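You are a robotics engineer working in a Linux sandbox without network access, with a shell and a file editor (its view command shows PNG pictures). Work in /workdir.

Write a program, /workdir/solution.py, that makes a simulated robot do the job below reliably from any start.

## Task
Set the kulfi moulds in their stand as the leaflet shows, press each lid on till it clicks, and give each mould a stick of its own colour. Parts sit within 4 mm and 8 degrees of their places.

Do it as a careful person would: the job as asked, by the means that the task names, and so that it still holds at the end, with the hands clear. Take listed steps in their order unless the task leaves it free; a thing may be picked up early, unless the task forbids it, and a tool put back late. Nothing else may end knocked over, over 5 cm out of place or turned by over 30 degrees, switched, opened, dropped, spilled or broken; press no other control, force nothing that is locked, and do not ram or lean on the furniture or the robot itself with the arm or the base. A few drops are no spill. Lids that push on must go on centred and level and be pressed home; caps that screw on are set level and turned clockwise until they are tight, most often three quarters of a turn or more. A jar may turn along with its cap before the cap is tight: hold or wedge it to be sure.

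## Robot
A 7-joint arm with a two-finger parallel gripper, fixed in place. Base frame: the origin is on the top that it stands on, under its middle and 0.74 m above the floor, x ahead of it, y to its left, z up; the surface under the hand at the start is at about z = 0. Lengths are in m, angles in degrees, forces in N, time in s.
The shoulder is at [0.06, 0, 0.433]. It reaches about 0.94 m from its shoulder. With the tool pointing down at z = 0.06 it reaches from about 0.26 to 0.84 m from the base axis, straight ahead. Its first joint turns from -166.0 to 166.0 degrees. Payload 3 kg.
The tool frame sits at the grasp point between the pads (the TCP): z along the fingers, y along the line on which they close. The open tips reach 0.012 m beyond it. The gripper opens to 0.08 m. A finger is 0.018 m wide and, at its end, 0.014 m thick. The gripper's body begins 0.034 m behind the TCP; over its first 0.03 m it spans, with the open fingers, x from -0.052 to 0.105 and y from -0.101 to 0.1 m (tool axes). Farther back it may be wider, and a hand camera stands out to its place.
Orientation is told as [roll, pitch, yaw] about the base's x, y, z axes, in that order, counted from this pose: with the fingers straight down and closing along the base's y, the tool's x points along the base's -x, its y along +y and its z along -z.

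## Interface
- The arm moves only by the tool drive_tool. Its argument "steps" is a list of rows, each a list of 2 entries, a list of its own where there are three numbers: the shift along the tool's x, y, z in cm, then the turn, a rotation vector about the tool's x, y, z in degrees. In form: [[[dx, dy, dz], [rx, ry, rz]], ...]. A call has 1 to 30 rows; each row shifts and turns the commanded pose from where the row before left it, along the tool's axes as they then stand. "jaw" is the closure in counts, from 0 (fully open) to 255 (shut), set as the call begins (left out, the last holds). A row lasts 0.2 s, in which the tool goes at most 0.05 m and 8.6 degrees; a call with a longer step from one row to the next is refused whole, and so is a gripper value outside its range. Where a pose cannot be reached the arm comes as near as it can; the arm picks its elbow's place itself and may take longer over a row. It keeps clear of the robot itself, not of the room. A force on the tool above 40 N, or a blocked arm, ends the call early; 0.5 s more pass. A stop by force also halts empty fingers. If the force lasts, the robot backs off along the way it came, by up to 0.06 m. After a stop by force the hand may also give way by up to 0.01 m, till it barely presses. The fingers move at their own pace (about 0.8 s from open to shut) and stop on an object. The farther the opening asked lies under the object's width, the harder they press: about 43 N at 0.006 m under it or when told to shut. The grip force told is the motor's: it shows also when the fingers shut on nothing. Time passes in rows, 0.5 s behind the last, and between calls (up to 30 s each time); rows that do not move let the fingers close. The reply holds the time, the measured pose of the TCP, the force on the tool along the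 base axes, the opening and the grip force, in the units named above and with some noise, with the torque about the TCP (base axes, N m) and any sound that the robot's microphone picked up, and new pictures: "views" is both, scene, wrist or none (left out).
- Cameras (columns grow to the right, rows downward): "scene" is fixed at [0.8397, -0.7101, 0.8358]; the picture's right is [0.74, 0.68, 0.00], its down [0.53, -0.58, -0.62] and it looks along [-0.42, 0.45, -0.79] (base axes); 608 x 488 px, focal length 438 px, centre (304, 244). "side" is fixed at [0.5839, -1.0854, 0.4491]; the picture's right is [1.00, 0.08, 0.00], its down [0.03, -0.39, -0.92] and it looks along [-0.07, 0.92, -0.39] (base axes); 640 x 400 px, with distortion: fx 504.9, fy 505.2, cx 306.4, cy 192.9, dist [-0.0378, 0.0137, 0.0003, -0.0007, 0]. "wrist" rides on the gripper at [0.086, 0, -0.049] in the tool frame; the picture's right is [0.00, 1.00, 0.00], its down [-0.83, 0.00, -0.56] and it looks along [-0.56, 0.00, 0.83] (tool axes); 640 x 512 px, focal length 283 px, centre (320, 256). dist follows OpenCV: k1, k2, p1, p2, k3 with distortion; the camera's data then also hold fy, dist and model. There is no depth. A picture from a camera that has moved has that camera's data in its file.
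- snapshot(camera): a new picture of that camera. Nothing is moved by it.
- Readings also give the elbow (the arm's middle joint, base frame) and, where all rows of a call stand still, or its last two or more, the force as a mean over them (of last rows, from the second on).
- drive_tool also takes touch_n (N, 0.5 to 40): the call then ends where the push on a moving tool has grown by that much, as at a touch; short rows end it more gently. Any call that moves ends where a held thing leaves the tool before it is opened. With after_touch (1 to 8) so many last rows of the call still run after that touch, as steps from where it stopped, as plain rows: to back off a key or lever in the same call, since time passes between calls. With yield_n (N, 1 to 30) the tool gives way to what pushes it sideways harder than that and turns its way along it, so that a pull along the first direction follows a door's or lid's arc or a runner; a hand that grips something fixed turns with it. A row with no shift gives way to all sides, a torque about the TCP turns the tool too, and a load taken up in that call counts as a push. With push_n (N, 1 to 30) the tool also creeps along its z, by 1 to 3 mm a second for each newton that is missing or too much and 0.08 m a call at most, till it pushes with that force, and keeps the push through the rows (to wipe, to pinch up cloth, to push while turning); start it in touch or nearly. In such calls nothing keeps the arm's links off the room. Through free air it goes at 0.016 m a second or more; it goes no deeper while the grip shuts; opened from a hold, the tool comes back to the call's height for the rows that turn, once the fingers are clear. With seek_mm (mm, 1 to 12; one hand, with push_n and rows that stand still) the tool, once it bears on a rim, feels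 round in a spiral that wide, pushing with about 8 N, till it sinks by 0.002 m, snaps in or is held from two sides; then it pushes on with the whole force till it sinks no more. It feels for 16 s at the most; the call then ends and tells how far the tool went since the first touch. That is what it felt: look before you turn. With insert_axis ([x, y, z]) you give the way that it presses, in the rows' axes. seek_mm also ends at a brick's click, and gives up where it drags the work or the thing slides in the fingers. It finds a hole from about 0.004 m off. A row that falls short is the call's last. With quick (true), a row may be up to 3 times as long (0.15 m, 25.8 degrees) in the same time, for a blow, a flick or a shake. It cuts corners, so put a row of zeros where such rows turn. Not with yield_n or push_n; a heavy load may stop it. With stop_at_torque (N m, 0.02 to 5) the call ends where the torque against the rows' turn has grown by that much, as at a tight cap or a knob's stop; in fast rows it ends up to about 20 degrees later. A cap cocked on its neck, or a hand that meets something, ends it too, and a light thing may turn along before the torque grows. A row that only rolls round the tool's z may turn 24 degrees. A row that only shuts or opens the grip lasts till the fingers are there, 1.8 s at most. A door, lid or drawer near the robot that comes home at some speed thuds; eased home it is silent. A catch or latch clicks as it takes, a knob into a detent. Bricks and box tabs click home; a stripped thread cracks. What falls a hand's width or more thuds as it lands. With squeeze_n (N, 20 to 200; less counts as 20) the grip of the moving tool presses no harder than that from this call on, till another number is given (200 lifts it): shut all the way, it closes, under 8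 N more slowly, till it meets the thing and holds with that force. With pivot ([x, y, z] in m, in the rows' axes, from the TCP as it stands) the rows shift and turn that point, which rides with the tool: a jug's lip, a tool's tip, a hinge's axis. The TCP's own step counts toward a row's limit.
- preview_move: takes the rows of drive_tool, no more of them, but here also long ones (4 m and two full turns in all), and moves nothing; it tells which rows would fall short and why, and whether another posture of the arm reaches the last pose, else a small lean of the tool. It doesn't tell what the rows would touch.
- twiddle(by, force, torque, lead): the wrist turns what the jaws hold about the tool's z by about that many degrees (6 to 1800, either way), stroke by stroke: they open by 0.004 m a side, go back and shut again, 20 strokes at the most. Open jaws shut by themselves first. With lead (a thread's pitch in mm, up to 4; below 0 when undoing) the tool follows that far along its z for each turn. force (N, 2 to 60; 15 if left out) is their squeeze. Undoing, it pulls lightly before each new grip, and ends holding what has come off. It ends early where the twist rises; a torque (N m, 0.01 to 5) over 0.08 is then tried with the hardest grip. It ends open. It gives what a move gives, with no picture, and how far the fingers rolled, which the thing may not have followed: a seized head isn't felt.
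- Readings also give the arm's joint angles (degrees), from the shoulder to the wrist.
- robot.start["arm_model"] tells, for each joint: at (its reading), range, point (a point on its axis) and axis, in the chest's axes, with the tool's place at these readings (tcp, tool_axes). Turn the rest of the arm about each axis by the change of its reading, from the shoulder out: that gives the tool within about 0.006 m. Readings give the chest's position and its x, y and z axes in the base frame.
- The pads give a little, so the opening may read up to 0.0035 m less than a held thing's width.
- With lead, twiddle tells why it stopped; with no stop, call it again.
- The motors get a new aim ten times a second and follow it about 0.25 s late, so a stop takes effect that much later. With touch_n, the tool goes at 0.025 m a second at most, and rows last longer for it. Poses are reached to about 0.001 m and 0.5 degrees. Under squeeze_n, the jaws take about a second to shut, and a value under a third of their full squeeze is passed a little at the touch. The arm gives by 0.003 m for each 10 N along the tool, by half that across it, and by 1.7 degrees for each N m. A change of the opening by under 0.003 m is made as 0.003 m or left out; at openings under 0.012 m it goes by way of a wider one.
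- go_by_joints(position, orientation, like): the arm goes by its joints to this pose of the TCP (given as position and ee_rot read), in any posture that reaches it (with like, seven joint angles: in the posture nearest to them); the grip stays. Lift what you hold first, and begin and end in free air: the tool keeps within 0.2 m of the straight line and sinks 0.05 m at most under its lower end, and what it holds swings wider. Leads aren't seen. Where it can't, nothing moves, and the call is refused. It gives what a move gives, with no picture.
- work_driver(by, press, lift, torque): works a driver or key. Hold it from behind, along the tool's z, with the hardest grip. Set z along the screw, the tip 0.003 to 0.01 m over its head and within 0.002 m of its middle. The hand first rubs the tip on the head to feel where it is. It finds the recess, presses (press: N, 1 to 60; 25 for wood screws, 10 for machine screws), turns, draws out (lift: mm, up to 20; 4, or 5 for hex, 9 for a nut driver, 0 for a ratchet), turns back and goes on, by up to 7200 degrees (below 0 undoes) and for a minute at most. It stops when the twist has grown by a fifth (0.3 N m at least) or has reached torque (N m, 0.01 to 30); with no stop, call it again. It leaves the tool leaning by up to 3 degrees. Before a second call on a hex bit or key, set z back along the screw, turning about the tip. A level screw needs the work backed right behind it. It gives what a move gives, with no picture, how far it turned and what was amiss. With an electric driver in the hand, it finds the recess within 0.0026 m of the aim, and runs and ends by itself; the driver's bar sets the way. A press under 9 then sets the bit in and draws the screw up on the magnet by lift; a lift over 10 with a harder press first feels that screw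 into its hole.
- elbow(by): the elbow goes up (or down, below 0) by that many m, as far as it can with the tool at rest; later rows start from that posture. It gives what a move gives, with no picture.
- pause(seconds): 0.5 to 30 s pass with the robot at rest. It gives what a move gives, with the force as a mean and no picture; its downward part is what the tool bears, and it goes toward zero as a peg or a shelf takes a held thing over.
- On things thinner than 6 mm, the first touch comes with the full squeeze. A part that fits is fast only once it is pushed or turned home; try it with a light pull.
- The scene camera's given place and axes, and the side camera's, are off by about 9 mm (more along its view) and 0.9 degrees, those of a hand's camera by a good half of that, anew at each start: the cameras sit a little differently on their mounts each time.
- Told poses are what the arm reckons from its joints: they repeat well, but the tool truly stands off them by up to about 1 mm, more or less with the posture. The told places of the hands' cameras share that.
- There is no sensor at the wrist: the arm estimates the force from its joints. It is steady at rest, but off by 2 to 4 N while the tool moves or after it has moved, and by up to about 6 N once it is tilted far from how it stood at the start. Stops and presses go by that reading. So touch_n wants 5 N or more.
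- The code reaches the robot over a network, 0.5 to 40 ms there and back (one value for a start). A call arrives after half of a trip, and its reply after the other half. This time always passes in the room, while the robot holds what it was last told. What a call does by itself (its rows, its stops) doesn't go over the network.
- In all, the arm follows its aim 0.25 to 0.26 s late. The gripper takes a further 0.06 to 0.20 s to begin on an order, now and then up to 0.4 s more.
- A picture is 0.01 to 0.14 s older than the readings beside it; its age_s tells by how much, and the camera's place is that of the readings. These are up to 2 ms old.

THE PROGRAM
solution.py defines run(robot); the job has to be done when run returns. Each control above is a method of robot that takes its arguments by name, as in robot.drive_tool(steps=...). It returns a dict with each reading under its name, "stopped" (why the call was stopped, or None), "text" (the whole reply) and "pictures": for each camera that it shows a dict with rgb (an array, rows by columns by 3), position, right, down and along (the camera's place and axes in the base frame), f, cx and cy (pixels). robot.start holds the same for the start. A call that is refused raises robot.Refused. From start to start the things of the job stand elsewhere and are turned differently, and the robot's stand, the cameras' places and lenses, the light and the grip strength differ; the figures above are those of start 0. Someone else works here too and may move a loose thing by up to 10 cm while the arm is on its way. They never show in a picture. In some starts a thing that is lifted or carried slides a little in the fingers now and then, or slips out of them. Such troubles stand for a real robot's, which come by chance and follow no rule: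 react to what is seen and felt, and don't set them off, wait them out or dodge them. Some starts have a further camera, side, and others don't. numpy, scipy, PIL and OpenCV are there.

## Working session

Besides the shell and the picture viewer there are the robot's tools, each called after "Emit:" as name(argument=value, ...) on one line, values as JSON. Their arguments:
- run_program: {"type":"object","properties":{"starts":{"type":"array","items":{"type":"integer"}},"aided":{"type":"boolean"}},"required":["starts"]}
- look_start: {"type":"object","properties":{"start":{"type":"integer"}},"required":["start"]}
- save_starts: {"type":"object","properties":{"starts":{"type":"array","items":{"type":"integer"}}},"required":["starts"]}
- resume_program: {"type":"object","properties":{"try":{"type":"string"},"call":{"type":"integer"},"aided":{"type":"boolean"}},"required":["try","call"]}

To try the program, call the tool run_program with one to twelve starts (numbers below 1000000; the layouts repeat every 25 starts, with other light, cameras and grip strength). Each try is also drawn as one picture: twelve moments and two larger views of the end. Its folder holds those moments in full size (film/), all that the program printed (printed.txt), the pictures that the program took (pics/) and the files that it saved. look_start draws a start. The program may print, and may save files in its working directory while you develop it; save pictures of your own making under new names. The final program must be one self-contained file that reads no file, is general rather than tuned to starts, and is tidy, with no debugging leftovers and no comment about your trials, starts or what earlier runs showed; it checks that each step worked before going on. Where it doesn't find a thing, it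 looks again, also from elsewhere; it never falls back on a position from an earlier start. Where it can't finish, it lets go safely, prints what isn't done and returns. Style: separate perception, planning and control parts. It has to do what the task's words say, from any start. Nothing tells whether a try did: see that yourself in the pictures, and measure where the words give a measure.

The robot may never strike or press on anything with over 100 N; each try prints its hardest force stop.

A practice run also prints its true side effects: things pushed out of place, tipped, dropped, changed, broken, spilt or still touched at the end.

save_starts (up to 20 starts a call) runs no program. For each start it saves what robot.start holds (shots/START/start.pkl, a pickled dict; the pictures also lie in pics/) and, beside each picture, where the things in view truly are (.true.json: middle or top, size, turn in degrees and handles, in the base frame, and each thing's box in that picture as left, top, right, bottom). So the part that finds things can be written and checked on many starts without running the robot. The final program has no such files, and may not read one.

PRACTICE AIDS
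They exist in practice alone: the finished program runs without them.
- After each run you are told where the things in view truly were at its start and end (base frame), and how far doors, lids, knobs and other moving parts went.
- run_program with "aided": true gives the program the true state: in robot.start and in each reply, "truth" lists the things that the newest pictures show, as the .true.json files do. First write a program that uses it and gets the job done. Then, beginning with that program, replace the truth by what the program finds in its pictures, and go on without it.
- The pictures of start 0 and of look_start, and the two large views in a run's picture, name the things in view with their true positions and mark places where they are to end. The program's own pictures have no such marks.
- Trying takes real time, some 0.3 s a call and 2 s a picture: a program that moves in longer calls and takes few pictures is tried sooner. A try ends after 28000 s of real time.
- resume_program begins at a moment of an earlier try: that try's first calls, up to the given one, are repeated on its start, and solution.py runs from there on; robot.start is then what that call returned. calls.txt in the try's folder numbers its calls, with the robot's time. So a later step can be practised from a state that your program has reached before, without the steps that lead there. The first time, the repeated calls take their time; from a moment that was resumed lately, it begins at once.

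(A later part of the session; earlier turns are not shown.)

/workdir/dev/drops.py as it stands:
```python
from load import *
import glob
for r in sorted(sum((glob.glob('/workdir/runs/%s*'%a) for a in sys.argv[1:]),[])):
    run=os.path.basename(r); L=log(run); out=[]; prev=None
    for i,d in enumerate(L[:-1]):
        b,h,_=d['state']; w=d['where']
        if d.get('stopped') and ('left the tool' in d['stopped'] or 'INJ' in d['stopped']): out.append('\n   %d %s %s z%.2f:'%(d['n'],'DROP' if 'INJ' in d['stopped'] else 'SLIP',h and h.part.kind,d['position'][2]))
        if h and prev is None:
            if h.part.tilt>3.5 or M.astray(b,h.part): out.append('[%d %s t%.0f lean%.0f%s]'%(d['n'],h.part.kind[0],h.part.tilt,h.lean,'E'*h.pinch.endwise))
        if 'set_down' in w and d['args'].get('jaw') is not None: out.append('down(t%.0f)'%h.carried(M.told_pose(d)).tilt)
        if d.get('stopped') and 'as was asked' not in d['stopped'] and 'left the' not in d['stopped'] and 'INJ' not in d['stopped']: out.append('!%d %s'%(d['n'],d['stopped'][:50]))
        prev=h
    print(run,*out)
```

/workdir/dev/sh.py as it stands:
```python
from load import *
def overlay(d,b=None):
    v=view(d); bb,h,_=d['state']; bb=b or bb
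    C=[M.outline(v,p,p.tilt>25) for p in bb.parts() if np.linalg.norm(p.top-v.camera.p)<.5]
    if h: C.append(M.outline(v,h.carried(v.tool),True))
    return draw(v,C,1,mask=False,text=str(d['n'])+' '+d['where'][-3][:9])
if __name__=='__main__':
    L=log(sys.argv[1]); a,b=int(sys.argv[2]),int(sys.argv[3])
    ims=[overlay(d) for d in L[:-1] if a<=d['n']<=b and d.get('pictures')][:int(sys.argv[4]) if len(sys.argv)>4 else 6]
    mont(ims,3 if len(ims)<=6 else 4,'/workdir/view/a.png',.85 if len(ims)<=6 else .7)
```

```bash
cd /workdir && cat src/p2_plan.py && cat src/p3_ctrl.py
```

```text
# ======================================================================================
# Planning: the arm's reach
# ======================================================================================

SHOULDER = np.array([0.06, 0.0, 0.433])
UPPER_ARM, FOREARM, CRANK, WRIST_SIDE, WRIST_LENGTH = 0.316, 0.384, 0.0825, 0.088, 0.207
JOINT_LOW = np.array([-155.0, -95.0, -155.0, 36.0, -85.0, -29.0, -202.0])
JOINT_HIGH = np.array([155.0, 96.0, 155.0, 172.0, 85.0, 170.0, 112.0])
ROLLS = np.radians(np.arange(JOINT_LOW[6], JOINT_HIGH[6], 2.0))
TRANSIT = 0.32


def slack(joints):
    return np.minimum(joints - JOINT_LOW, JOINT_HIGH - joints).min(-1)


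def posture(pose, at_ease=False):
    """The joint angles with the elbow upright that reach a pose, or None; at ease they keep off the limits."""
    margin = 5.0 if at_ease else 0.0
    q7, branch = np.tile(ROLLS, 2), np.repeat([1.0, -1.0], len(ROLLS))
    along = pose.R[:, 2]
    side = np.outer(-np.cos(q7), pose.R[:, 0]) + np.outer(np.sin(q7), pose.R[:, 1])
    wrist = pose.p - WRIST_LENGTH * along - WRIST_SIDE * side - SHOULDER
    first, second = np.hypot(UPPER_ARM, CRANK), np.hypot(FOREARM, CRANK)
    with np.errstate(invalid="ignore"):
        q4 = (np.arccos((dot(wrist, wrist) - first ** 2 - second ** 2) / (2 * first * second))
              + np.arctan(CRANK / UPPER_ARM) + np.arctan(CRANK / FOREARM))
        cos, sin = np.cos(q4)[:, None], np.sin(q4)[:, None]
        ahead = UPPER_ARM * cos + CRANK * sin + FOREARM
        aside = CRANK * cos - UPPER_ARM * sin - CRANK
        q6 = (np.arctan2(dot(side, wrist), wrist @ along)
              + branch * np.arccos(ahead[:, 0] / np.hypot(dot(side, wrist), wrist @ along)))
    forearm = np.outer(np.cos(q6), along) + np.sin(q6)[:, None] * side
    across = (wrist - ahead * forearm) / aside
    upper, crank = cos * forearm - sin * across, sin * forearm + cos * across
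    elbow_axis, wrist_axis = np.cross(forearm, across), np.cross(side, along)
    q5 = np.arctan2(dot(np.cross(forearm, elbow_axis), wrist_axis), dot(elbow_axis, wrist_axis))
    sign = np.where(dot(upper[:, :2], crank[:, :2]) * upper[:, 2] < 0, -1.0, 1.0)
    q2 = sign * np.arccos(np.clip(upper[:, 2], -1, 1))
    q1 = np.arctan2(sign * upper[:, 1], sign * upper[:, 0])
    level = np.c_[np.cos(q2) * np.cos(q1), np.cos(q2) * np.sin(q1), -np.sin(q2)]
    q3 = np.arctan2(dot(np.cross(upper, level), crank), dot(level, crank))
    joints = np.degrees(np.c_[q1, q2, q3, q4, q5, q6, q7])
    usable = (slack(joints) >= margin) & (np.abs(elbow_axis[:, 2]) < 0.1) & (np.cross(wrist, elbow_axis)[:, 2] > 0)
    if not usable.any():
        return None
    cost = np.abs(elbow_axis[:, 2]) + np.abs(q5) / 20 + np.abs(q3) / 20
    return joints[np.where(usable, cost, np.inf).argmin()]


def wound_heading(pose, joints):
    """The tool's heading, counted on past a half turn as the wrist is wound."""
    wound = joints[0] + joints[2] - joints[6]
    return wound + wrap(azimuth(pose.R[:, 1]) - 90 - wound)


def way_up(pose, height):
    """Poses from this one up toward a height, swerving outward or inward only as far as the arm needs."""
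    way, outward = [pose], turn("z", azimuth(pose.p - SHOULDER))[:, 0]
    while way[-1].p[2] < height - 0.005:
        above = way[-1].raised(min(0.03, height - way[-1].p[2]))
        steps = (above.shifted(out * outward) for out in (0.0, 0.01, -0.01, 0.02, -0.02, 0.035, -0.035, 0.055))
        way.append(next((step for step in steps if posture(step, True) is not None), None))
        if way[-1] is None:
            return way[:-1]
    return way


# ======================================================================================
# Planning: keeping clear
# ======================================================================================

TRAY_DOUBT = 0.002


@dataclass
class Solid:
    """A block about a frame's origin, or a cylinder along its z."""
    frame: Pose
    half: np.ndarray
    cylinder: bool = False

    @property
    def summit(self):
        return self.frame.p[2] + np.abs(self.frame.R[2]) @ self.half

    def distance(self, points):
        local = np.abs(self.frame.inward(points))
        if self.cylinder:
            excess = np.stack([np.hypot(local[..., 0], local[..., 1]), local[..., 2]], -1) - self.half[1:]
        else:
            excess = local - self.half
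        return np.linalg.norm(np.maximum(excess, 0), axis=-1) + np.minimum(excess.max(-1), 0)


def block(frame, low, high):
    return Solid(Pose(frame.outward(np.add(low, high) / 2), frame.R), np.subtract(high, low) / 2)


def post(frame, radius, low, high):
    return replace(block(frame, (-radius, -radius, low), (radius, radius, high)), cylinder=True)


def obstacles(bench, without=()):
    solids = [block(ORIGIN, (-2, -2, -0.1), (2, 2, 0.0)),
              block(ORIGIN, PLATE_LOW, PLATE_HIGH),
              post(on_bench(SHOULDER, 0.0), 0.075, 0.0, 0.5),
              block(bench.stand, (*-STAND_HALF, 0.0), (*STAND_HALF, STAND_TOP))]
    if bench.leaflet is not None:
        half = SHEET_WIDTH / 2 + 0.01
        solids.append(block(sheet_frame(bench.leaflet), (-half, 0, -0.03), (half, SHEET_HEIGHT + 0.01, 0.012)))
    (left, front), (right, back), wall = TRAY_LOW - TRAY_DOUBT, TRAY_HIGH + TRAY_DOUBT, TRAY_WALL + 2 * TRAY_DOUBT
    for tray in bench.trays:
        solids += [block(tray, (left, front, 0.0), (right, back, TRAY_FLOOR)),
                   block(tray, (left, front, 0.0), (right, front + wall, TRAY_RIM)),
                   block(tray, (left, back - wall, 0.0), (right, back, TRAY_RIM)),
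                   block(tray, (left, front, 0.0), (left + wall, back, TRAY_RIM)),
                   block(tray, (right - wall, front, 0.0), (right, back, TRAY_RIM)),
                   block(tray, (-0.101, STICK_ROW - 0.013, 0.0), (0.101, STICK_ROW + 0.013, TRAY_BAR))]
        solids += [post(on_bench(slot, 0.0), 0.02, 0.0, TRAY_RIM) for slot in tray.outward(tray_slots("mould"))]
    for part in bench.parts():
        if part not in without:
            solids.append(post(part.frame, RADIUS[part.kind], -HEIGHT[part.kind], 0.0))
            if part.kind == "lid":
                solids.append(post(part.frame, BOSS_RADIUS, 0.0, BOSS_HEIGHT))
    return solids


def clearance(solids, poses, points, enough=0.012):
    """The least gap between the solids and the tool's points at these poses, up to enough."""
    middle = (points.min(0) + points.max(0)) / 2
    size = np.linalg.norm(points - middle, axis=1).max()
    gap = enough
    for pose in poses:
        placed, centre = pose.outward(points), pose.outward(middle)
        lowest = placed[:, 2].min()
        for solid in solids:
            summit = solid.summit
            if summit + gap > lowest and solid.distance(centre) < size + gap:
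                gap = min(gap, solid.distance(placed[placed[:, 2] < summit + gap]).min())
    return gap


def between(start, end, spacing=0.02, turning=10.0):
    """Poses on the straight way from one pose to the next, the last included."""
    swing = Rotation.from_matrix(end.R @ start.R.T).as_rotvec()
    count = int(max(1, np.ceil(np.linalg.norm(end.p - start.p) / spacing),
                    np.ceil(np.degrees(np.linalg.norm(swing)) / turning)))
    return [Pose(start.p + share * (end.p - start.p), Rotation.from_rotvec(share * swing).as_matrix() @ start.R)
            for share in np.arange(1, count + 1) / count]


# ======================================================================================
# Planning: grasps and ways
# ======================================================================================

LIFT = {"mould": 0.025, "lid": 0.025, "stick": 0.046}
CRUISE = {"mould": 0.205, "lid": 0.160, "stick": 0.250}
MOST_LEAN = {"mould": 60, "lid": 44, "stick": 68}
RIGHTS_ITSELF = {"mould": UPRIGHT, "lid": 55, "stick": 0}
MOST_TOOL_TILT, LYING, FINGER_GAP = 56, 85, 0.0009
USUAL_PINCH = {"mould": Pinch(0.005, 0.041, 0.056, 0.008), "lid": Pinch(0.0, 0.049, 0.056, 0.0065),
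               "stick": Pinch(0.015, 0.012, 0.024, 0.0135)}
OTHER_PINCHES = {"mould": [Pinch(depth, width, width + 0.008, 0.012)
                           for depth, width in ((0.005, 0.041), (0.026, 0.038), (0.046, 0.034), (0.064, 0.030))]
                 + [Pinch(MOULD_HEIGHT / 2, MOULD_HEIGHT, FULL_OPENING, 0.006, endwise=True)],
                 "lid": [USUAL_PINCH["lid"]],
                 "stick": [Pinch(depth, 0.012, 0.019, 0.0135) for depth in (0.005, 0.021, 0.037)]}


@dataclass
class Grasp:
    """A way to take a part: down from entry by hover to grip, and back the same way.

    Where something is under the fingers, grip falls short of the full grip.
    """
    hold: Hold
    entry: Pose
    hover: Pose
    grip: Pose
    full: Pose
    merit: float = 0.0

    @property
    def outward(self):
        return unit(self.hover.p - self.grip.p)

    def at(self, top):
        """The same for a part whose top is here."""
        shift = top - self.grip.outward(self.hold.top)
        return Grasp(self.hold, *(pose.shifted(shift) for pose in (self.entry, self.hover, self.grip, self.full)))


def full_grip(kind, pinch, spin, lean):
    """The tool's pose in the frame of the part that it holds."""
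    axes = tool_axes(spin, lean)
    if pinch.endwise:
        return Pose(-pinch.depth * UP - axes @ [0.0, 0.0, FINGER_TIP + 0.002], axes @ turn("z", 90))
    if kind != "lid":
        return Pose(-pinch.depth * UP - axes @ [0.0, 0.0, 0.0035], axes)
    # A lid is low: the pads' foremost corner goes across its middle, almost to its far face.
    side = np.sign(axes[2, 2])
    corner = np.array([FINGER_HALF_WIDTH * np.sign(side * axes[2, 0]), 0.0, FINGER_TIP])
    middle = corner * [0.85 * min(1.0, 3 * abs(axes[2, 0])), 0.0, 1 - axes[2, 0] ** 2 / 2]
    level = -LID_HEIGHT / 2 + side * (LID_HEIGHT / 2 - 0.0015)
    return Pose(at_height(-axes @ middle, level - (axes @ corner)[2]), axes)


def held_at(part, pinch, tool):
    """The hold that fingers at this pose have on a part."""
    x, y, z = tool.R.T @ part.axes[:, 2]
    lean = 0.0 if pinch.endwise else float(np.degrees(np.arctan2(-x, -z)))
    return Hold(part, pinch, tool.inward(part.top), lean, -float(np.degrees(np.arctan2(y, np.hypot(x, z)))))


def room_to_grip(solids, grip, hover, pinch):
    """The least gap round the open hand; the fingers, whose places are better known, are allowed nearer."""
    tall = [solid for solid in solids if solid.summit > TRAY_RIM + 1e-4]
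    return min(clearance(solids, [grip, hover], HAND_BODY),
               clearance(tall, between(hover, grip, 0.015), finger_points(pinch.opening)) + 0.004)


def plan_slide(part, solids, full):
    """The least shift of a lid along the ground that gives the fingers room for the full grip, or None."""
    shifts = ring_points(np.arange(0.006, 0.03, 0.004), 0.0, 12)
    low = np.concatenate([full.outward(finger_points(USUAL_PINCH["lid"].opening)), part.points]) + shifts[:, None]
    near = [solid for solid in solids if solid.summit > low[..., 2].min() + 0.0005 and solid.distance(part.top) < 0.08]
    gaps = np.min([solid.distance(low).min(1) for solid in near] + [np.ones(len(shifts))], 0)
    for shift in shifts[gaps > FINGER_GAP]:
        pose = full.shifted(shift)
        if posture(pose) is not None and clearance(solids, [pose, pose.raised(LIFT["lid"])], HAND_BODY) > 0.003:
            return shift
    return None


def only_pinched(part, grip, full):
    return part.kind == "lid" and part.tilt < UPRIGHT and grip.p[2] > full.p[2] + 0.0022


def rate_grasp(part, solids, full, pinch):
    """The best way to this grip, or None."""
    kind, fingers = part.kind, finger_points(pinch.opening)
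    if posture(full) is None:
        return None
    upward = unit(UP - full.R[2, 1] * full.R[:, 1])
    grips = (full.shifted(short * upward) for short in np.arange(0.0, pinch.shortfall, 0.0005))
    grip = next((pose for pose in grips if clearance(solids, [pose], fingers, 0.001) > FINGER_GAP), None)
    if grip is None:
        return None
    held, outward = grip.inward(part.points), part.axes[:, 2] if kind != "lid" and part.tilt < 70 else upward
    hovers = [grip.shifted((LIFT[kind] + more) * outward) for more in np.arange(0.0, 0.06, 0.01)]
    hover = next((pose for pose in hovers if clearance(solids, [pose], held) > 0.007), hovers[-1])
    gap = room_to_grip(solids, grip, hover, pinch)
    if gap < 0.002 or posture(hover) is None:
        return None
    sight_line = np.linspace(CAMERA_PLACE, hover.inward(part.top), 20)
    blind = clearance([block(ORIGIN, PLATE_LOW, PLATE_HIGH)], [hover], sight_line) < 0.003
    penalty = 0.004 * blind + 0.2 * np.linalg.norm(grip.p - full.p) + 0.01 * abs(full.R[2, 1])
    if only_pinched(part, grip, full):
        slide = plan_slide(part, solids, full)
        penalty += 0.003 if slide is None else 0.05 * np.linalg.norm(slide)
    everything, bearing = np.concatenate([HAND_BODY, fingers, held]), azimuth(part.top - SHOULDER)
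    for out, swerve in ((0, 0), (0.04, 0), (0.08, 0), (0.08, 40), (0.08, -40), (0.13, 0), (0.13, 40), (0.13, -40),
                        (-0.04, 0)):
        entry = Pose(at_height(hover.p, CRUISE[kind]) + turn("z", bearing + swerve)[:, 0] * out, grip.R)
        way = between(hover, entry)
        if posture(entry, True) is not None and all(posture(pose) is not None for pose in way[-3::-2]):
            way_gap = clearance(solids, way, everything)
            if way_gap > min(gap, 0.007) - 0.001:
                merit = min(gap, way_gap) - 0.01 * abs(out) - penalty
                return Grasp(held_at(part, pinch, grip), entry, hover, grip, full, merit)
    return None


def plan_grasps(bench, part, slants, pinches):
    """Grasps of a loose part, the best first: roomy, along its axis and with the wrist far from its stops.

    Those like one that was tried again in vain are left out.
    """
    solids, tried, found = obstacles(bench, [part]), bench.grips_tried(part)[1:], []
    bearing = azimuth(part.top - SHOULDER)
    spins = np.arange(0, 360, 10) + (azimuth(part.axes[:, 2]) if part.tilt > UPRIGHT else bearing)
    for slant in slants:
        fitting = [pinch for pinch in pinches if slant == 90 or not pinch.endwise]
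        for lean, spin, pinch in product({slant, -slant}, spins, fitting):
            full = part.frame.then(full_grip(part.kind, pinch, spin, lean))
            if tilt_of(-full.R[:, 2]) < MOST_TOOL_TILT and all(angle_between(full, old) > 15 for old in tried):
                grasp = rate_grasp(part, solids, full, pinch)
                if grasp:
                    grasp.merit -= 0.0003 * slant + 0.00001 * abs(wrap(azimuth(full.R[:, 1]) - bearing - 110))
                    found.append(grasp)
        found.sort(key=lambda grasp: grasp.merit)
        while found and (found[-1].merit > 0.009 - 0.0003 * slant or slant == slants[-1]):
            yield found.pop()


def carry_way(start, start_heading, end, end_heading):
    """A straight way that turns about the vertical from one heading to the other, however far that is."""
    count = int(np.ceil(max(1e-3, abs(end_heading - start_heading)) / 60))
    swing = end_heading - start_heading
    rest = Rotation.from_matrix(turn("z", -swing) @ end.R @ start.R.T).as_rotvec()
    return [Pose(start.p + share * (end.p - start.p),
                 turn("z", share * swing) @ Rotation.from_rotvec(share * rest).as_matrix() @ start.R)
            for share in np.arange(1, count + 1) / count]


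def laden_hand(hold):
    return np.concatenate([hand_points(hold.pinch.opening), hold.carried(ORIGIN).points])


def can_carry(solids, hold, start, start_heading, end, end_heading):
    stops = [start] + carry_way(start, start_heading, end, end_heading)
    way = [pose for a, b in zip(stops, stops[1:]) for pose in between(a, b, 0.05, 20.0)]
    return all(posture(pose) is not None for pose in way[::-1]) and clearance(solids, way, laden_hand(hold)) > 0.005


def lookout(hold, top, heading):
    """The pose over a place from which the camera sees it past the held part."""
    seat = hold.tool_pose(top, heading)
    ahead = turn("z", heading)[:, 0] * 0.0015 * max(0.0, -hold.lean)
    return Pose(at_height(seat.p + ahead, CRUISE[hold.part.kind]), seat.R)


def plan_placings(bench, hold, socket, start, start_heading):
    """Headings with which a held part can be carried from start and set in a place, the best first."""
    top, solids = seat_of(bench, socket, hold.part.kind), obstacles(bench, [hold.part, *socket.parts.values()])
    hand, rated = hand_points(hold.pinch.opening), []
    for heading in azimuth(top - SHOULDER) + np.arange(-140, 240, 10):
        seat, over = hold.tool_pose(top, heading), lookout(hold, top, heading)
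        joints = posture(seat)
        if joints is not None and abs(wound_heading(seat, joints) - heading) < 90:
            gap = clearance(solids, [seat, seat.raised(0.02), over], hand)
            if gap > 0.002:
                strain = 0.00004 * abs(joints[4]) + 0.0005 * max(0.0, 10.0 - slack(joints))
                rated.append((gap - 0.00002 * abs(heading - start_heading) - strain, heading))
    for _, heading in sorted(rated, reverse=True):
        if can_carry(solids, hold, start, start_heading, lookout(hold, top, heading), heading):
            yield heading


def resting_leans(hold):
    """Leans and heights of the tool to set a part down, the best first: upright if it stands, else on its side."""
    kind, fingers, rated = hold.part.kind, finger_points(hold.pinch.opening), []
    for lean in [hold.lean, *range(-75, 76, 5)]:
        tool = Pose(np.zeros(3), tool_axes(0.0, lean))
        part = hold.carried(tool)
        touch = -part.points[:, 2].min()
        least = max(0.001 - tool.outward(fingers)[:, 2].min(), 0.005 - tool.outward(HAND_BODY)[:, 2].min())
        fall = max(0.0, least - touch)
        miss = part.tilt if part.tilt < RIGHTS_ITSELF[kind] else 60 + 3 * abs(part.tilt - LYING)
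        if abs(lean) <= 75 and fall < 0.006 and miss < 85:
            rated.append((miss + 1500 * fall + 0.1 * abs(lean), lean, touch + fall))
    return [entry[1:] for entry in sorted(rated)[:6]]


def plan_rests(bench, hold, start, start_heading):
    """Headings and poses with which a held part can be set down on a free spot near the stand.

    A mould or stick that is laid down points its top to where the hand has room to take it again.
    """
    solids, own = obstacles(bench, [hold.part]), hold.carried(ORIGIN)
    raised = [solid for solid in solids if solid.summit > TRAY_FLOOR + 1e-4]
    spots = bench.stand.outward([(x, y, 0.0) for x in np.arange(-0.3, 0.31, 0.05) for y in (-0.05, -0.13, -0.165)])
    spots[:, 2] = floor_heights(bench, spots)
    room = 0.035 if hold.part.kind == "lid" else 0.06
    spots = sorted((spot for spot in spots if min(solid.distance(spot + 0.01 * UP) for solid in raised) > room),
                   key=lambda spot: abs(apart(spot, SHOULDER) - 0.52) + apart(spot, bench.stand.p))
    for (lean, height), spot in product(resting_leans(hold), spots[:8]):
        bearing = azimuth(spot - SHOULDER)
        wish = azimuth(turn("z", bearing)[:, 0] - 1.5 * bench.stand.R[:, 1])
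        for heading in bearing + np.arange(-120, 220, 20):
            axes = tool_axes(heading, lean)
            axis = axes @ own.axes[:, 2]
            if hold.part.kind == "lid" or tilt_of(axis) < UPRIGHT or abs(wrap(azimuth(axis) - wish)) < 30:
                rest = Pose(at_height(spot - axes @ own.middle, spot[2] + height), axes)
                over = Pose(at_height(rest.p, CRUISE[hold.part.kind]), axes)
                if (posture(rest, True) is not None and clearance(raised, between(over, rest), laden_hand(hold)) > 0.006
                        and can_carry(solids, hold, start, start_heading, over, heading)):
                    yield heading, over, rest


def seat_of(bench, socket, kind):
    """Where the top of a part is when it is home in this place."""
    if kind == "mould":
        return bench.stand.outward(at_height(socket.local, STAND_FLOOR + MOULD_HEIGHT))
    if kind == "lid":
        return socket.parts["mould"].top + LID_ROOF * UP
    return socket.parts["lid"].top + (BOSS_HEIGHT + HANDLE_LENGTH) * UP


def is_home(bench, part, socket):
    return (socket.takes(part) and (part.kind != "lid" or socket.clicked) and part.tilt < 7
            and np.linalg.norm(part.top - seat_of(bench, socket, part.kind)) < 0.0035)


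def next_sockets(bench):
    """The places whose turn it is, in the leaflet's order."""
    rounds = ([socket for socket in bench.sockets if socket.row == row and socket.due == kind]
              for kind in HEIGHT for row in (0, 1))
    return next((waiting for waiting in rounds if waiting), [])


def plan_moves(bench, part, sockets):
    """Grasps of a part, each with the place that it leads to; then, with None, those that only set it down anew."""
    solids, hand = obstacles(bench), hand_points(FULL_OPENING)
    for direct, slants, pinches in ((True, range(0, MOST_LEAN[part.kind] + 1, 4), [USUAL_PINCH[part.kind]]),
                                    (False, range(0, 181, 6), OTHER_PINCHES[part.kind])):
        for grasp in islice(plan_grasps(bench, part, slants, pinches), 40):
            hold, start = grasp.hold, (grasp.entry, wound_heading(grasp.entry, posture(grasp.entry)))
            if clearance(solids, way_up(grasp.entry, TRANSIT), hand) > 0.004:
                for socket in sockets if direct else [None]:
                    plans = plan_placings(bench, hold, socket, *start) if direct else plan_rests(bench, hold, *start)
                    if next(plans, None) is not None:
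                        yield grasp, socket
                        break


# ======================================================================================
# Planning: where to look from
# ======================================================================================

OVERVIEWS = [Pose(turn("z", bearing) @ [0.40, 0.0, 0.52], tool_axes(bearing, -18.0))
             for bearing in (0, 35, -35, 80, -80, 125, -125)]


def plan_views(bench, target, distance, wish, hold=None):
    """Headings and poses, the nearest to the wish first, from which the camera sees a target past the hand."""
    solids, outward = obstacles(bench), azimuth(target - SHOULDER)
    points, leans, gaze = hand_points(FULL_OPENING), (0, -15, 15, -30, 30), -20
    if hold is not None:
        points, leans, gaze = laden_hand(hold), [hold.lean], -10
    choices = [(outward + offset, lean) for offset in range(-110, 210, 10) for lean in leans]
    for heading, lean in sorted(choices, key=lambda choice: abs(wrap(choice[0] - wish)) + 3 * abs(choice[1])):
        axes = tool_axes(heading, lean)
        pose = Pose(target - axes @ (CAMERA_PLACE + turn("y", gaze) @ UP * distance), axes)
        if posture(pose, True) is not None and clearance(solids, [pose, pose.raised(0.05)], points, 0.03) > 0.025:
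            yield heading, pose


def plan_sights(bench, target, distance):
    """Three poses from which the camera sees a target from different sides, with little in between."""
    solids = [solid for solid in obstacles(bench) if solid.distance(target) > 0.002]
    poses = [pose for _, pose in plan_views(bench, target, distance, azimuth(target - SHOULDER) + 40)]
    ways = np.reshape([unit(pose.outward(CAMERA_PLACE) - target) for pose in poses], (-1, 3))
    merits = np.array([clearance(solids, [ORIGIN], target + np.outer(np.linspace(0.02, distance, 30), way), 0.015)
                       + 0.03 * min(way[2], 0.9) for way in ways])
    chosen = []
    for _ in range(min(3, len(poses))):
        overlap = np.max([ways @ ways[index] for index in chosen] + [np.full(len(ways), 0.83)], 0)
        chosen.append(int(np.argmax(merits - 0.2 * overlap)))
    return [poses[index] for index in chosen]


# ======================================================================================
# Control
# ======================================================================================

STILL = [[0.0, 0.0, 0.0], [0.0, 0.0, 0.0]]


def jaw_counts(opening):
    return int(round(255 * (1 - np.clip(opening / FULL_OPENING, 0, 1))))


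class Arm:
    """Moves the tool to poses in the base frame, and keeps track of the commanded pose."""

    def __init__(self, robot):
        self.robot = robot
        self.reading = robot.start
        self.aim = self.pose
        self.clicks = 0

    @property
    def pose(self):
        return told_pose(self.reading)

    @property
    def width(self):
        return self.reading["width"]

    @property
    def heading(self):
        return wound_heading(self.aim, self.reading["joint angles"])

    def rows(self, way, step, turning):
        rows, at = [], self.aim
        for goal, length in zip(way, np.broadcast_to(step, len(way))):
            for pose in between(at, goal, length, turning):
                swing = Rotation.from_matrix(at.R.T @ pose.R).as_rotvec(degrees=True)
                rows.append(([(100 * at.inward(pose.p)).tolist(), swing.tolist()], pose))
                at = pose
        return rows

    def note(self, reading, aim):
        """Take in a reply; tell whether the tool came to its aim."""
        self.reading = reading
        self.clicks += any(line.startswith("heard") and ("snap" in line or "click" in line)
                           for line in reading["text"].splitlines())
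        arrived = (not reading["stopped"] and np.linalg.norm(self.pose.p - aim.p) < 0.004
                   and angle_between(self.pose, aim) < 2.0)
        self.aim = aim if arrived else self.pose
        return arrived

    def drive(self, way, step=0.035, turning=8.0, **options):
        """Go through these poses, in one length of step or one for each; tell whether the last was reached."""
        rows = self.rows(way, step, turning)
        for first in range(0, len(rows), 30):
            batch = rows[first:first + 30]
            if not self.note(self.robot.drive_tool(steps=[row for row, _ in batch], **options), batch[-1][1]):
                return False
        return True

    def move(self, way, **options):
        """Go through these poses, making up once for an aim that had drifted."""
        if not self.drive(way, **options):
            near = not self.reading["stopped"] and np.linalg.norm(self.pose.p - way[-1].p) < 0.03
            if not (near and self.drive(way[-1:], **dict(options, step=0.012))):
                raise Trouble(f"a move fell short: {self.reading['stopped'] or 'out of reach'}")

    def descend(self, pose, touch, slow, outward=UP):
        """Go in to a pose, the last stretch slowly, or till a touch; tell how far short of it the tool stopped."""
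        way, steps = [pose.shifted(slow * outward), pose], [0.005, 0.0015]
        first = 0 if (self.aim.p - pose.p) @ outward > slow else 1
        arrived = self.drive(way[first:], step=steps[first:], touch_n=touch)
        short = (self.pose.p - pose.p) @ outward
        if not arrived:
            self.aim = pose.shifted(short * outward)
        return short

    def can_drive(self, way):
        reply = self.robot.preview_move(steps=[row for row, _ in self.rows(way, 1.0, 90.0)])
        return "would fall short" not in reply

    def rise(self, height):
        """Go up, as near to this height as the arm gets."""
        if self.aim.p[2] < height - 0.005:
            self.drive(way_up(self.aim, height)[1:] or [Pose(at_height(self.aim.p, height), self.aim.R)], step=0.045)
            if self.reading["stopped"]:
                raise Trouble(f"the hand could not rise: {self.reading['stopped']}")

    def fly_to(self, pose):
        """With an empty hand: up, over by the joints into the posture with the elbow upright, and down."""
        end, *down = way_up(pose, TRANSIT)[::-1]
        if posture(end) is None:
            raise Trouble("a pose is out of reach")
        self.rise(TRANSIT)
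        angles = Rotation.from_matrix(end.R @ TOOL_DOWN).as_euler("xyz", degrees=True)
        try:
            reply = self.robot.go_by_joints(position=end.p.tolist(), orientation=angles.tolist(),
                                            like=posture(end).tolist())
        except self.robot.Refused as refusal:
            raise Trouble(f"a swing was refused: {refusal}") from refusal
        if not self.note(reply, end):
            raise Trouble(f"a swing fell short: {reply['stopped']}")
        if down:
            self.move(down, step=0.045)

    def set_jaws(self, opening, **options):
        self.note(self.robot.drive_tool(steps=[STILL], jaw=jaw_counts(opening), **options), self.aim)

    def press(self, force, rows, **options):
        """Push straight down with this force."""
        reply = self.robot.drive_tool(steps=[STILL] * rows, push_n=force,
                                      insert_axis=(self.aim.R.T @ -UP).tolist(), **options)
        self.note(reply, told_pose(reply))

    def picture(self):
        """A reading with a picture of the wrist camera, taken at rest."""
        self.note(self.robot.drive_tool(steps=[STILL], views="wrist"), self.aim)
        return self.reading
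```

Emit:
run_program(starts=[502,505,511,517])

```text
start 502: the program ran to its end; ended at 5304 s after 2417 calls; force stops 0; side effects: none; picture: runs/021_start502/film.png
truly, at the start (base frame, m): kulfi stand middle [0.529, -0.242, 0.024], turned -172.0 degrees; yellow kulfi mould middle [0.782, -0.233, 0.046], turned -180.0 degrees; yellow kulfi stick middle [0.705, -0.296, 0.06], turned -180.0 degrees; green kulfi mould middle [0.704, -0.233, 0.046], turned -180.0 degrees; green kulfi stick middle [0.861, -0.295, 0.06], turned -180.0 degrees; pink kulfi mould middle [0.86, -0.233, 0.046], turned -180.0 degrees; pink kulfi stick middle [0.783, -0.294, 0.06], turned -180.0 degrees; pink kulfi mould middle [0.263, -0.231, 0.046], turned 171.0 degrees; pink kulfi stick middle [0.177, -0.279, 0.06], turned 171.0 degrees; green kulfi mould middle [0.186, -0.219, 0.046], turned 171.0 degrees; green kulfi stick middle [0.33, -0.305, 0.06], turned 171.0 degrees; yellow kulfi mould middle [0.34, -0.244, 0.046], turned 171.0 degrees; yellow kulfi stick middle [0.253, -0.293, 0.06], turned 171.0 degrees; mould lid middle [0.86, -0.163, 0.016], turned -180.0 degrees; mould lid middle [0.782, -0.163, 0.016], turned -180.0 degrees; mould lid middle [0.704, -0.163, 0.016], turned -180.0 degrees
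truly, at the end (base frame, m): kulfi stand middle [0.529, -0.241, 0.024], turned -172.0 degrees; yellow kulfi mould middle [0.457, -0.217, 0.046], turned -145.0 degrees; yellow kulfi stick middle [0.705, -0.296, 0.06], turned -180.0 degrees; green kulfi mould middle [0.534, -0.275, 0.046], turned -180.0 degrees; green kulfi stick middle [0.861, -0.295, 0.06], turned -180.0 degrees; pink kulfi mould middle [0.592, -0.198, 0.046], turned 166.0 degrees; pink kulfi stick middle [0.783, -0.294, 0.06], turned -180.0 degrees; pink kulfi mould middle [0.466, -0.285, 0.046], turned 136.0 degrees; pink kulfi stick middle [0.177, -0.279, 0.06], turned 171.0 degrees; green kulfi mould middle [0.524, -0.207, 0.046], turned -87.0 degrees; green kulfi stick middle [0.329, -0.305, 0.06], turned 171.0 degrees; yellow kulfi mould middle [0.601, -0.266, 0.046], turned 166.0 degrees; yellow kulfi stick middle [0.252, -0.293, 0.06], turned 171.0 degrees; mould lid middle [0.524, -0.207, 0.082], turned -117.0 degrees; mould lid middle [0.466, -0.285, 0.082], turned 159.0 degrees; mould lid middle [0.601, -0.266, 0.082], turned 180.0 degrees
798 Looking again: no lid for the front right place was found in reach
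2407 Not done: no lid in the front right place; no stick in the back left place; no stick in the back middle place; no stick in the back right place; no stick in the front left place; no stick in the front middle place; no stick in the front right place
cpu 1234

start 505: the program ran to its end; ended at 2136 s after 1106 calls; force stops 0; side effects: none; picture: runs/021_start505/film.png
truly, at the start (base frame, m): kulfi stand middle [0.532, 0.203, 0.024], turned -133.0 degrees; yellow kulfi mould middle [0.695, 0.385, 0.046], turned -135.0 degrees; yellow kulfi stick middle [0.684, 0.285, 0.06], turned -135.0 degrees; green kulfi mould middle [0.64, 0.329, 0.046], turned -135.0 degrees; green kulfi stick middle [0.794, 0.396, 0.06], turned -135.0 degrees; pink kulfi mould middle [0.75, 0.44, 0.046], turned -135.0 degrees; pink kulfi stick middle [0.738, 0.342, 0.06], turned -135.0 degrees; pink kulfi mould middle [0.333, 0.011, 0.046], turned -127.0 degrees; pink kulfi stick middle [0.335, -0.088, 0.06], turned -127.0 degrees; green kulfi mould middle [0.286, -0.051, 0.046], turned -127.0 degrees; green kulfi stick middle [0.43, 0.035, 0.06], turned -127.0 degrees; yellow kulfi mould middle [0.381, 0.073, 0.046], turned -127.0 degrees; yellow kulfi stick middle [0.383, -0.027, 0.06], turned -127.0 degrees; mould lid middle [0.7, 0.489, 0.016], turned -135.0 degrees; mould lid middle [0.645, 0.434, 0.016], turned -135.0 degrees; mould lid middle [0.59, 0.379, 0.016], turned -135.0 degrees
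truly, at the end (base frame, m): kulfi stand middle [0.532, 0.203, 0.024], turned -133.0 degrees; yellow kulfi mould middle [0.461, 0.176, 0.046], turned -133.0 degrees; yellow kulfi stick middle [0.603, 0.23, 0.082], turned -137.0 degrees; green kulfi mould middle [0.557, 0.179, 0.046], turned -136.0 degrees; green kulfi stick middle [0.684, 0.327, 0.014], turned -36.0 degrees; pink kulfi mould middle [0.553, 0.277, 0.046], turned -148.0 degrees; pink kulfi stick middle [0.553, 0.277, 0.082], turned 135.0 degrees; pink kulfi mould middle [0.511, 0.13, 0.046], turned -22.0 degrees; pink kulfi stick middle [0.511, 0.13, 0.082], turned -125.0 degrees; green kulfi mould middle [0.507, 0.226, 0.046], turned -128.0 degrees; green kulfi stick middle [0.558, 0.179, 0.082], turned -123.0 degrees; yellow kulfi mould middle [0.603, 0.23, 0.046], turned -131.0 degrees; yellow kulfi stick middle [0.461, 0.176, 0.082], turned 149.0 degrees; mould lid middle [0.553, 0.277, 0.082], turned -140.0 degrees; mould lid middle [0.557, 0.179, 0.082], turned -165.0 degrees; mould lid middle [0.603, 0.23, 0.082], turned -137.0 degrees
886 Looking again: the stand is no longer where it was
1048 Looking again: no stick for the front middle place was found in reach
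1090 Not done: no stick in the front middle place
cpu 335

start 511: the program ran to its end; ended at 6995 s after 3182 calls; force stops 0; side effects: none; picture: runs/021_start511/film.png
truly, at the start (base frame, m): kulfi stand middle [0.526, 0.219, 0.024], turned -126.0 degrees; yellow kulfi mould middle [0.714, 0.39, 0.046], turned -132.0 degrees; yellow kulfi stick middle [0.707, 0.29, 0.06], turned -132.0 degrees; green kulfi mould middle [0.662, 0.333, 0.046], turned -132.0 degrees; green kulfi stick middle [0.813, 0.406, 0.06], turned -132.0 degrees; pink kulfi mould middle [0.767, 0.448, 0.046], turned -132.0 degrees; pink kulfi stick middle [0.759, 0.349, 0.06], turned -132.0 degrees; pink kulfi mould middle [0.34, 0.021, 0.046], turned -120.0 degrees; pink kulfi stick middle [0.354, -0.077, 0.06], turned -120.0 degrees; green kulfi mould middle [0.302, -0.046, 0.046], turned -120.0 degrees; green kulfi stick middle [0.433, 0.058, 0.06], turned -120.0 degrees; yellow kulfi mould middle [0.379, 0.089, 0.046], turned -120.0 degrees; yellow kulfi stick middle [0.394, -0.01, 0.06], turned -120.0 degrees; mould lid middle [0.715, 0.495, 0.016], turned -132.0 degrees; mould lid middle [0.663, 0.437, 0.016], turned -132.0 degrees; mould lid middle [0.61, 0.38, 0.016], turned -132.0 degrees
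truly, at the end (base frame, m): kulfi stand middle [0.527, 0.222, 0.024], turned -127.0 degrees; yellow kulfi mould middle [0.458, 0.188, 0.046], turned -132.0 degrees; yellow kulfi stick middle [0.707, 0.29, 0.06], turned -132.0 degrees; green kulfi mould middle [0.554, 0.202, 0.046], turned -136.0 degrees; green kulfi stick middle [0.81, 0.407, 0.06], turned -132.0 degrees; pink kulfi mould middle [0.541, 0.297, 0.046], turned 180.0 degrees; pink kulfi stick middle [0.759, 0.349, 0.06], turned -132.0 degrees; pink kulfi mould middle [0.512, 0.146, 0.046], turned -100.0 degrees; pink kulfi stick middle [0.354, -0.077, 0.06], turned -120.0 degrees; green kulfi mould middle [0.5, 0.243, 0.046], turned -102.0 degrees; green kulfi stick middle [0.432, 0.058, 0.06], turned -120.0 degrees; yellow kulfi mould middle [0.595, 0.256, 0.046], turned -102.0 degrees; yellow kulfi stick middle [0.393, -0.009, 0.06], turned -120.0 degrees; mould lid middle [0.5, 0.243, 0.082], turned -29.0 degrees; mould lid middle [0.554, 0.202, 0.082], turned 24.0 degrees; mould lid middle [0.595, 0.256, 0.082], turned -133.0 degrees
552 Looking again: the white lid is no longer where it was
1437 Looking again: no lid for the front right place was found in reach
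3166 Not done: no lid in the front right place; no stick in the back left place; no stick in the back middle place; no stick in the back right place; no stick in the front left place; no stick in the front middle place; no stick in the front right place
cpu 1549

start 517: the program ran to its end; ended at 4823 s after 2168 calls; force stops 0; side effects: none; picture: runs/021_start517/film.png
truly, at the start (base frame, m): kulfi stand middle [0.434, 0.173, 0.024], turned -137.0 degrees; yellow kulfi mould middle [0.672, 0.327, 0.046], turned -132.0 degrees; yellow kulfi stick middle [0.666, 0.228, 0.06], turned -132.0 degrees; green kulfi mould middle [0.62, 0.269, 0.046], turned -132.0 degrees; green kulfi stick middle [0.77, 0.344, 0.06], turned -132.0 degrees; pink kulfi mould middle [0.724, 0.385, 0.046], turned -132.0 degrees; pink kulfi stick middle [0.717, 0.287, 0.06], turned -132.0 degrees; pink kulfi mould middle [0.283, -0.042, 0.046], turned -127.0 degrees; pink kulfi stick middle [0.284, -0.142, 0.06], turned -127.0 degrees; green kulfi mould middle [0.236, -0.105, 0.046], turned -127.0 degrees; green kulfi stick middle [0.38, -0.018, 0.06], turned -127.0 degrees; yellow kulfi mould middle [0.33, 0.02, 0.046], turned -127.0 degrees; yellow kulfi stick middle [0.333, -0.08, 0.06], turned -127.0 degrees; mould lid middle [0.671, 0.432, 0.016], turned -132.0 degrees; mould lid middle [0.619, 0.374, 0.016], turned -132.0 degrees; mould lid middle [0.568, 0.315, 0.016], turned -132.0 degrees
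truly, at the end (base frame, m): kulfi stand middle [0.434, 0.173, 0.024], turned -137.0 degrees; yellow kulfi mould middle [0.507, 0.194, 0.046], turned -127.0 degrees; yellow kulfi stick middle [0.667, 0.228, 0.06], turned -132.0 degrees; green kulfi mould middle [0.458, 0.148, 0.046], turned -128.0 degrees; green kulfi stick middle [0.771, 0.345, 0.06], turned -132.0 degrees; pink kulfi mould middle [0.408, 0.103, 0.046], turned -136.0 degrees; pink kulfi stick middle [0.717, 0.287, 0.06], turned -132.0 degrees; pink kulfi mould middle [0.461, 0.243, 0.046], turned -76.0 degrees; pink kulfi stick middle [0.283, -0.141, 0.06], turned -127.0 degrees; green kulfi mould middle [0.411, 0.197, 0.046], turned -53.0 degrees; green kulfi stick middle [0.378, -0.016, 0.06], turned -127.0 degrees; yellow kulfi mould middle [0.362, 0.152, 0.046], turned -126.0 degrees; yellow kulfi stick middle [0.331, -0.078, 0.06], turned -127.0 degrees; mould lid middle [0.408, 0.103, 0.082], turned -33.0 degrees; mould lid middle [0.458, 0.148, 0.082], turned -166.0 degrees; mould lid middle [0.507, 0.194, 0.082], turned -112.0 degrees
807 Looking again: a swing was refused: it found no way there; nothing moved
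2155 Not done: no lid in the front left place; no lid in the front middle place; no lid in the front right place; no stick in the back left place; no stick in the back middle place; no stick in the back right place; no stick in the front left place; no stick in the front middle place; no stick in the front right place
cpu 1030
```

```bash
cd /workdir/dev; python drops.py 021 2>&1 | head -120; cat rec.py; cat ends.py
```

```text
021_start502 
   115 DROP mould z0.20: [157 m t84 lean0E] down(t90) [188 m t84 lean40] 
   212 DROP mould z0.21: [254 m t85 lean-84] down(t84) [297 m t84 lean36] [348 l t0 lean-0] 
   349 DROP lid z0.16: [396 l t0 lean-0] [506 l t0 lean20] 
   507 DROP lid z0.16: [555 l t0 lean16] 
   588 DROP lid z0.16:
021_start505 
   71 DROP mould z0.20: [233 m t94 lean0E] down(t90) [264 m t85 lean36] 
   290 DROP mould z0.20: [332 m t85 lean0E] down(t90) [363 m t85 lean36] [515 l t0 lean-0] [545 l t0 lean16] 
   546 DROP lid z0.16: [593 l t0 lean12] 
   619 DROP lid z0.16: [661 l t12 lean-8] [699 l t0 lean-24] 
   748 DROP stick z0.15: 
   839 DROP stick z0.25: [880 s t90 lean-68] 
   920 DROP stick z0.25: [961 s t93 lean-108] down(t83) [992 s t90 lean48] 
   1019 DROP stick z0.25:
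021_start511 
   136 DROP mould z0.21: [178 m t89 lean0E] down(t90) [209 m t85 lean36] 
   235 DROP mould z0.20: [277 m t20 lean-0] [305 l t0 lean-0] 
   333 DROP lid z0.19: [375 l t172 lean120] down(t85) [406 l t175 lean126] down(t86) [437 l t176 lean132] down(t92) [468 l t179 lean132] down(t92) [499 l t90 lean-78] down(t23) [530 l t0 lean-0] [582 l t0 lean-0] 
   585 DROP lid z0.16: [837 l t0 lean24] 
   840 DROP lid z0.16: [894 l t114 lean-126] down(t86) [925 l t179 lean132] down(t92) [956 l t177 lean132] down(t92) [987 l t179 lean132] down(t92) [1018 l t179 lean132] down(t92) [1049 l t90 lean-78] down(t23) [1080 l t0 lean-0] [1110 l t0 lean-0] 
   1111 DROP lid z0.16: [1158 l t0 lean-4] 
   1191 DROP lid z0.16:
021_start517 
   73 DROP mould z0.21: [115 m t102 lean78] down(t83) [146 m t84 lean32] 
   241 DROP mould z0.21: [283 m t84 lean32] 
   313 DROP lid z0.16: [415 l t0 lean-0] 
   418 DROP lid z0.19: [460 l t173 lean-120] down(t85) [491 l t176 lean132] down(t92) [522 l t179 lean132] down(t92) [553 l t177 lean132] down(t92) [584 l t90 lean-90] down(t35) [615 l t0 lean-0] 
   648 DROP lid z0.16:


# ---------------- dev only ----------------
import pickle, time, traceback
_run = run
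LOG = []
DROP = {}
class Proxy:
    def __init__(s, r): s._r = r; s.start = r.start; s.Refused = r.Refused; s.n = 0; s.rng = None; s.done = set()
    def inject(s, f, k):
        # practice of the recovery: let a carried part fall
        job = JOB[0]; where = [fr.name for fr in traceback.extract_stack()]
        if not hasattr(s, 'rng') or s.rng is None: s.rng = np.random.default_rng(int(s.start['pictures']['wrist']['rgb'].sum()))
        if job.hold is None or len(k['steps']) < 4 or 'touch_n' in k or not ({'pick', 'carry_over'} & set(where)): return f(**k)
        part = job.hold.part; n = len(job.bench.placed())
        if n in s.done or s.rng.random() > DROP.get(part.kind, 0): return f(**k)
        s.done.add(n); cut = int(s.rng.integers(1, len(k['steps']) - 1))
        f(steps=k['steps'][:cut])
        if part.kind == 'lid' and s.rng.random() < DROP.get('flip', 0) and 'carry_over' in where and abs(job.hold.lean) < 10:
            f(steps=[[[0, 0, -3], [0, 0, 0]]] + [[[0, 0, 0], [0, 8, 0]]] * 10); f(steps=[STILL], jaw=jaw_counts(.06)); f(steps=[[[0, 0, 0], [0, -8, 0]]] * 10)
            r = dict(f(steps=[STILL], jaw=255)); r['stopped'] = 'INJECTED flip'; return r
        f(steps=k['steps'][cut:cut + 3], jaw=jaw_counts(job.arm.width + .008))
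        r = dict(f(steps=[STILL], jaw=255)); r['stopped'] = 'INJECTED drop'
        return r
    def __getattr__(s, name):
        f = getattr(s._r, name)
        def call(**k):
            s.n += 1
            r = s.inject(f, k) if name == 'drive_tool' else f(**k)
            d = dict(r); d['call'] = name; d['n'] = s.n; d['args'] = k
            d['where'] = [fr.name for fr in traceback.extract_stack()[:-1] if fr.name not in ('run', 'call', 'traced')][-5:]
            if d.get('pictures'): d['pictures'] = {c: dict(p, rgb=cv2.imencode('.png', p['rgb'])[1]) for c, p in d['pictures'].items()}
            if JOB: d['state'] = copy.deepcopy((JOB[0].bench, JOB[0].hold, JOB[0].mount_error))
            LOG.append(d)
            return r
        return call
SAID = ['']
def print(*a, _p=print):
    if 'INJECTED' in str(a) or a == SAID[0]: return
    SAID[0] = a; _p(*([LOG[-1]['n']] if LOG and 'n' in LOG[-1] else []), *a)
JOB = []
_init = Job.__init__
def init(s, robot): _init(s, robot); JOB.append(s)
Job.__init__ = init
def plain(o):
    import dataclasses
    if dataclasses.is_dataclass(o): return {'_': type(o).__name__, **{k: plain(v) for k, v in vars(o).items()}}
    if isinstance(o, dict): return {k: plain(v) for k, v in o.items()}
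    if isinstance(o, (list, tuple)): return [plain(v) for v in o]
    return o
def run(robot):
    t = time.process_time()
    try: _run(Proxy(robot))
    except Exception: print(traceback.format_exc()[-700:])
    finally:
        LOG.append({'call': 'end', 'state': (JOB[0].bench, JOB[0].hold, JOB[0].mount_error)})
        pickle.dump(plain(LOG), open('out.pkl', 'wb')); print('cpu %.0f' % (time.process_time() - t))
from load import *
from sh import overlay
ims=[]
for r in sys.argv[1:]:
    L=log(r); b=L[-1]['state'][0]
    for p in b.loose:
        if p.tilt>3.5:
            print(r,p,p.middle,p.axes[:,2],'tilt %.0f'%p.tilt,'stand',b.stand.inward(p.middle)[:2],[ (t.inward(p.middle)[:2],round(M.wrap(M.azimuth(p.axes[:,2])-t.yaw))) for t in b.trays if M.apart(t.p,p.middle)<.22])
            ds=[d for d in L[:-1] if d.get('pictures') and 'examine' in d['where'] and np.linalg.norm(np.array(d['pictures']['wrist']['position'])-p.middle)<.23]
            ims.append(overlay(ds[-3],b))
mont(ims,3,'/workdir/view/a.png',.8)
```

```bash
cd /workdir/runs && for s in 502 505 511 517; do echo "== $s"; cut -c1-170 021_start$s/printed.txt | head -60; done
```

```text
== 502
798 Looking again: no lid for the front right place was found in reach
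2407 Not done: no lid in the front right place; no stick in the back left place; no stick in the back middle place; no stick in the back right place; no stick in the fron
cpu 1234
== 505
886 Looking again: the stand is no longer where it was
1048 Looking again: no stick for the front middle place was found in reach
1090 Not done: no stick in the front middle place
cpu 335
== 511
552 Looking again: the white lid is no longer where it was
1437 Looking again: no lid for the front right place was found in reach
3166 Not done: no lid in the front right place; no stick in the back left place; no stick in the back middle place; no stick in the back right place; no stick in the fron
cpu 1549
== 517
807 Looking again: a swing was refused: it found no way there; nothing moved
2155 Not done: no lid in the front left place; no lid in the front middle place; no lid in the front right place; no stick in the back left place; no stick in the back mi
cpu 1030
```

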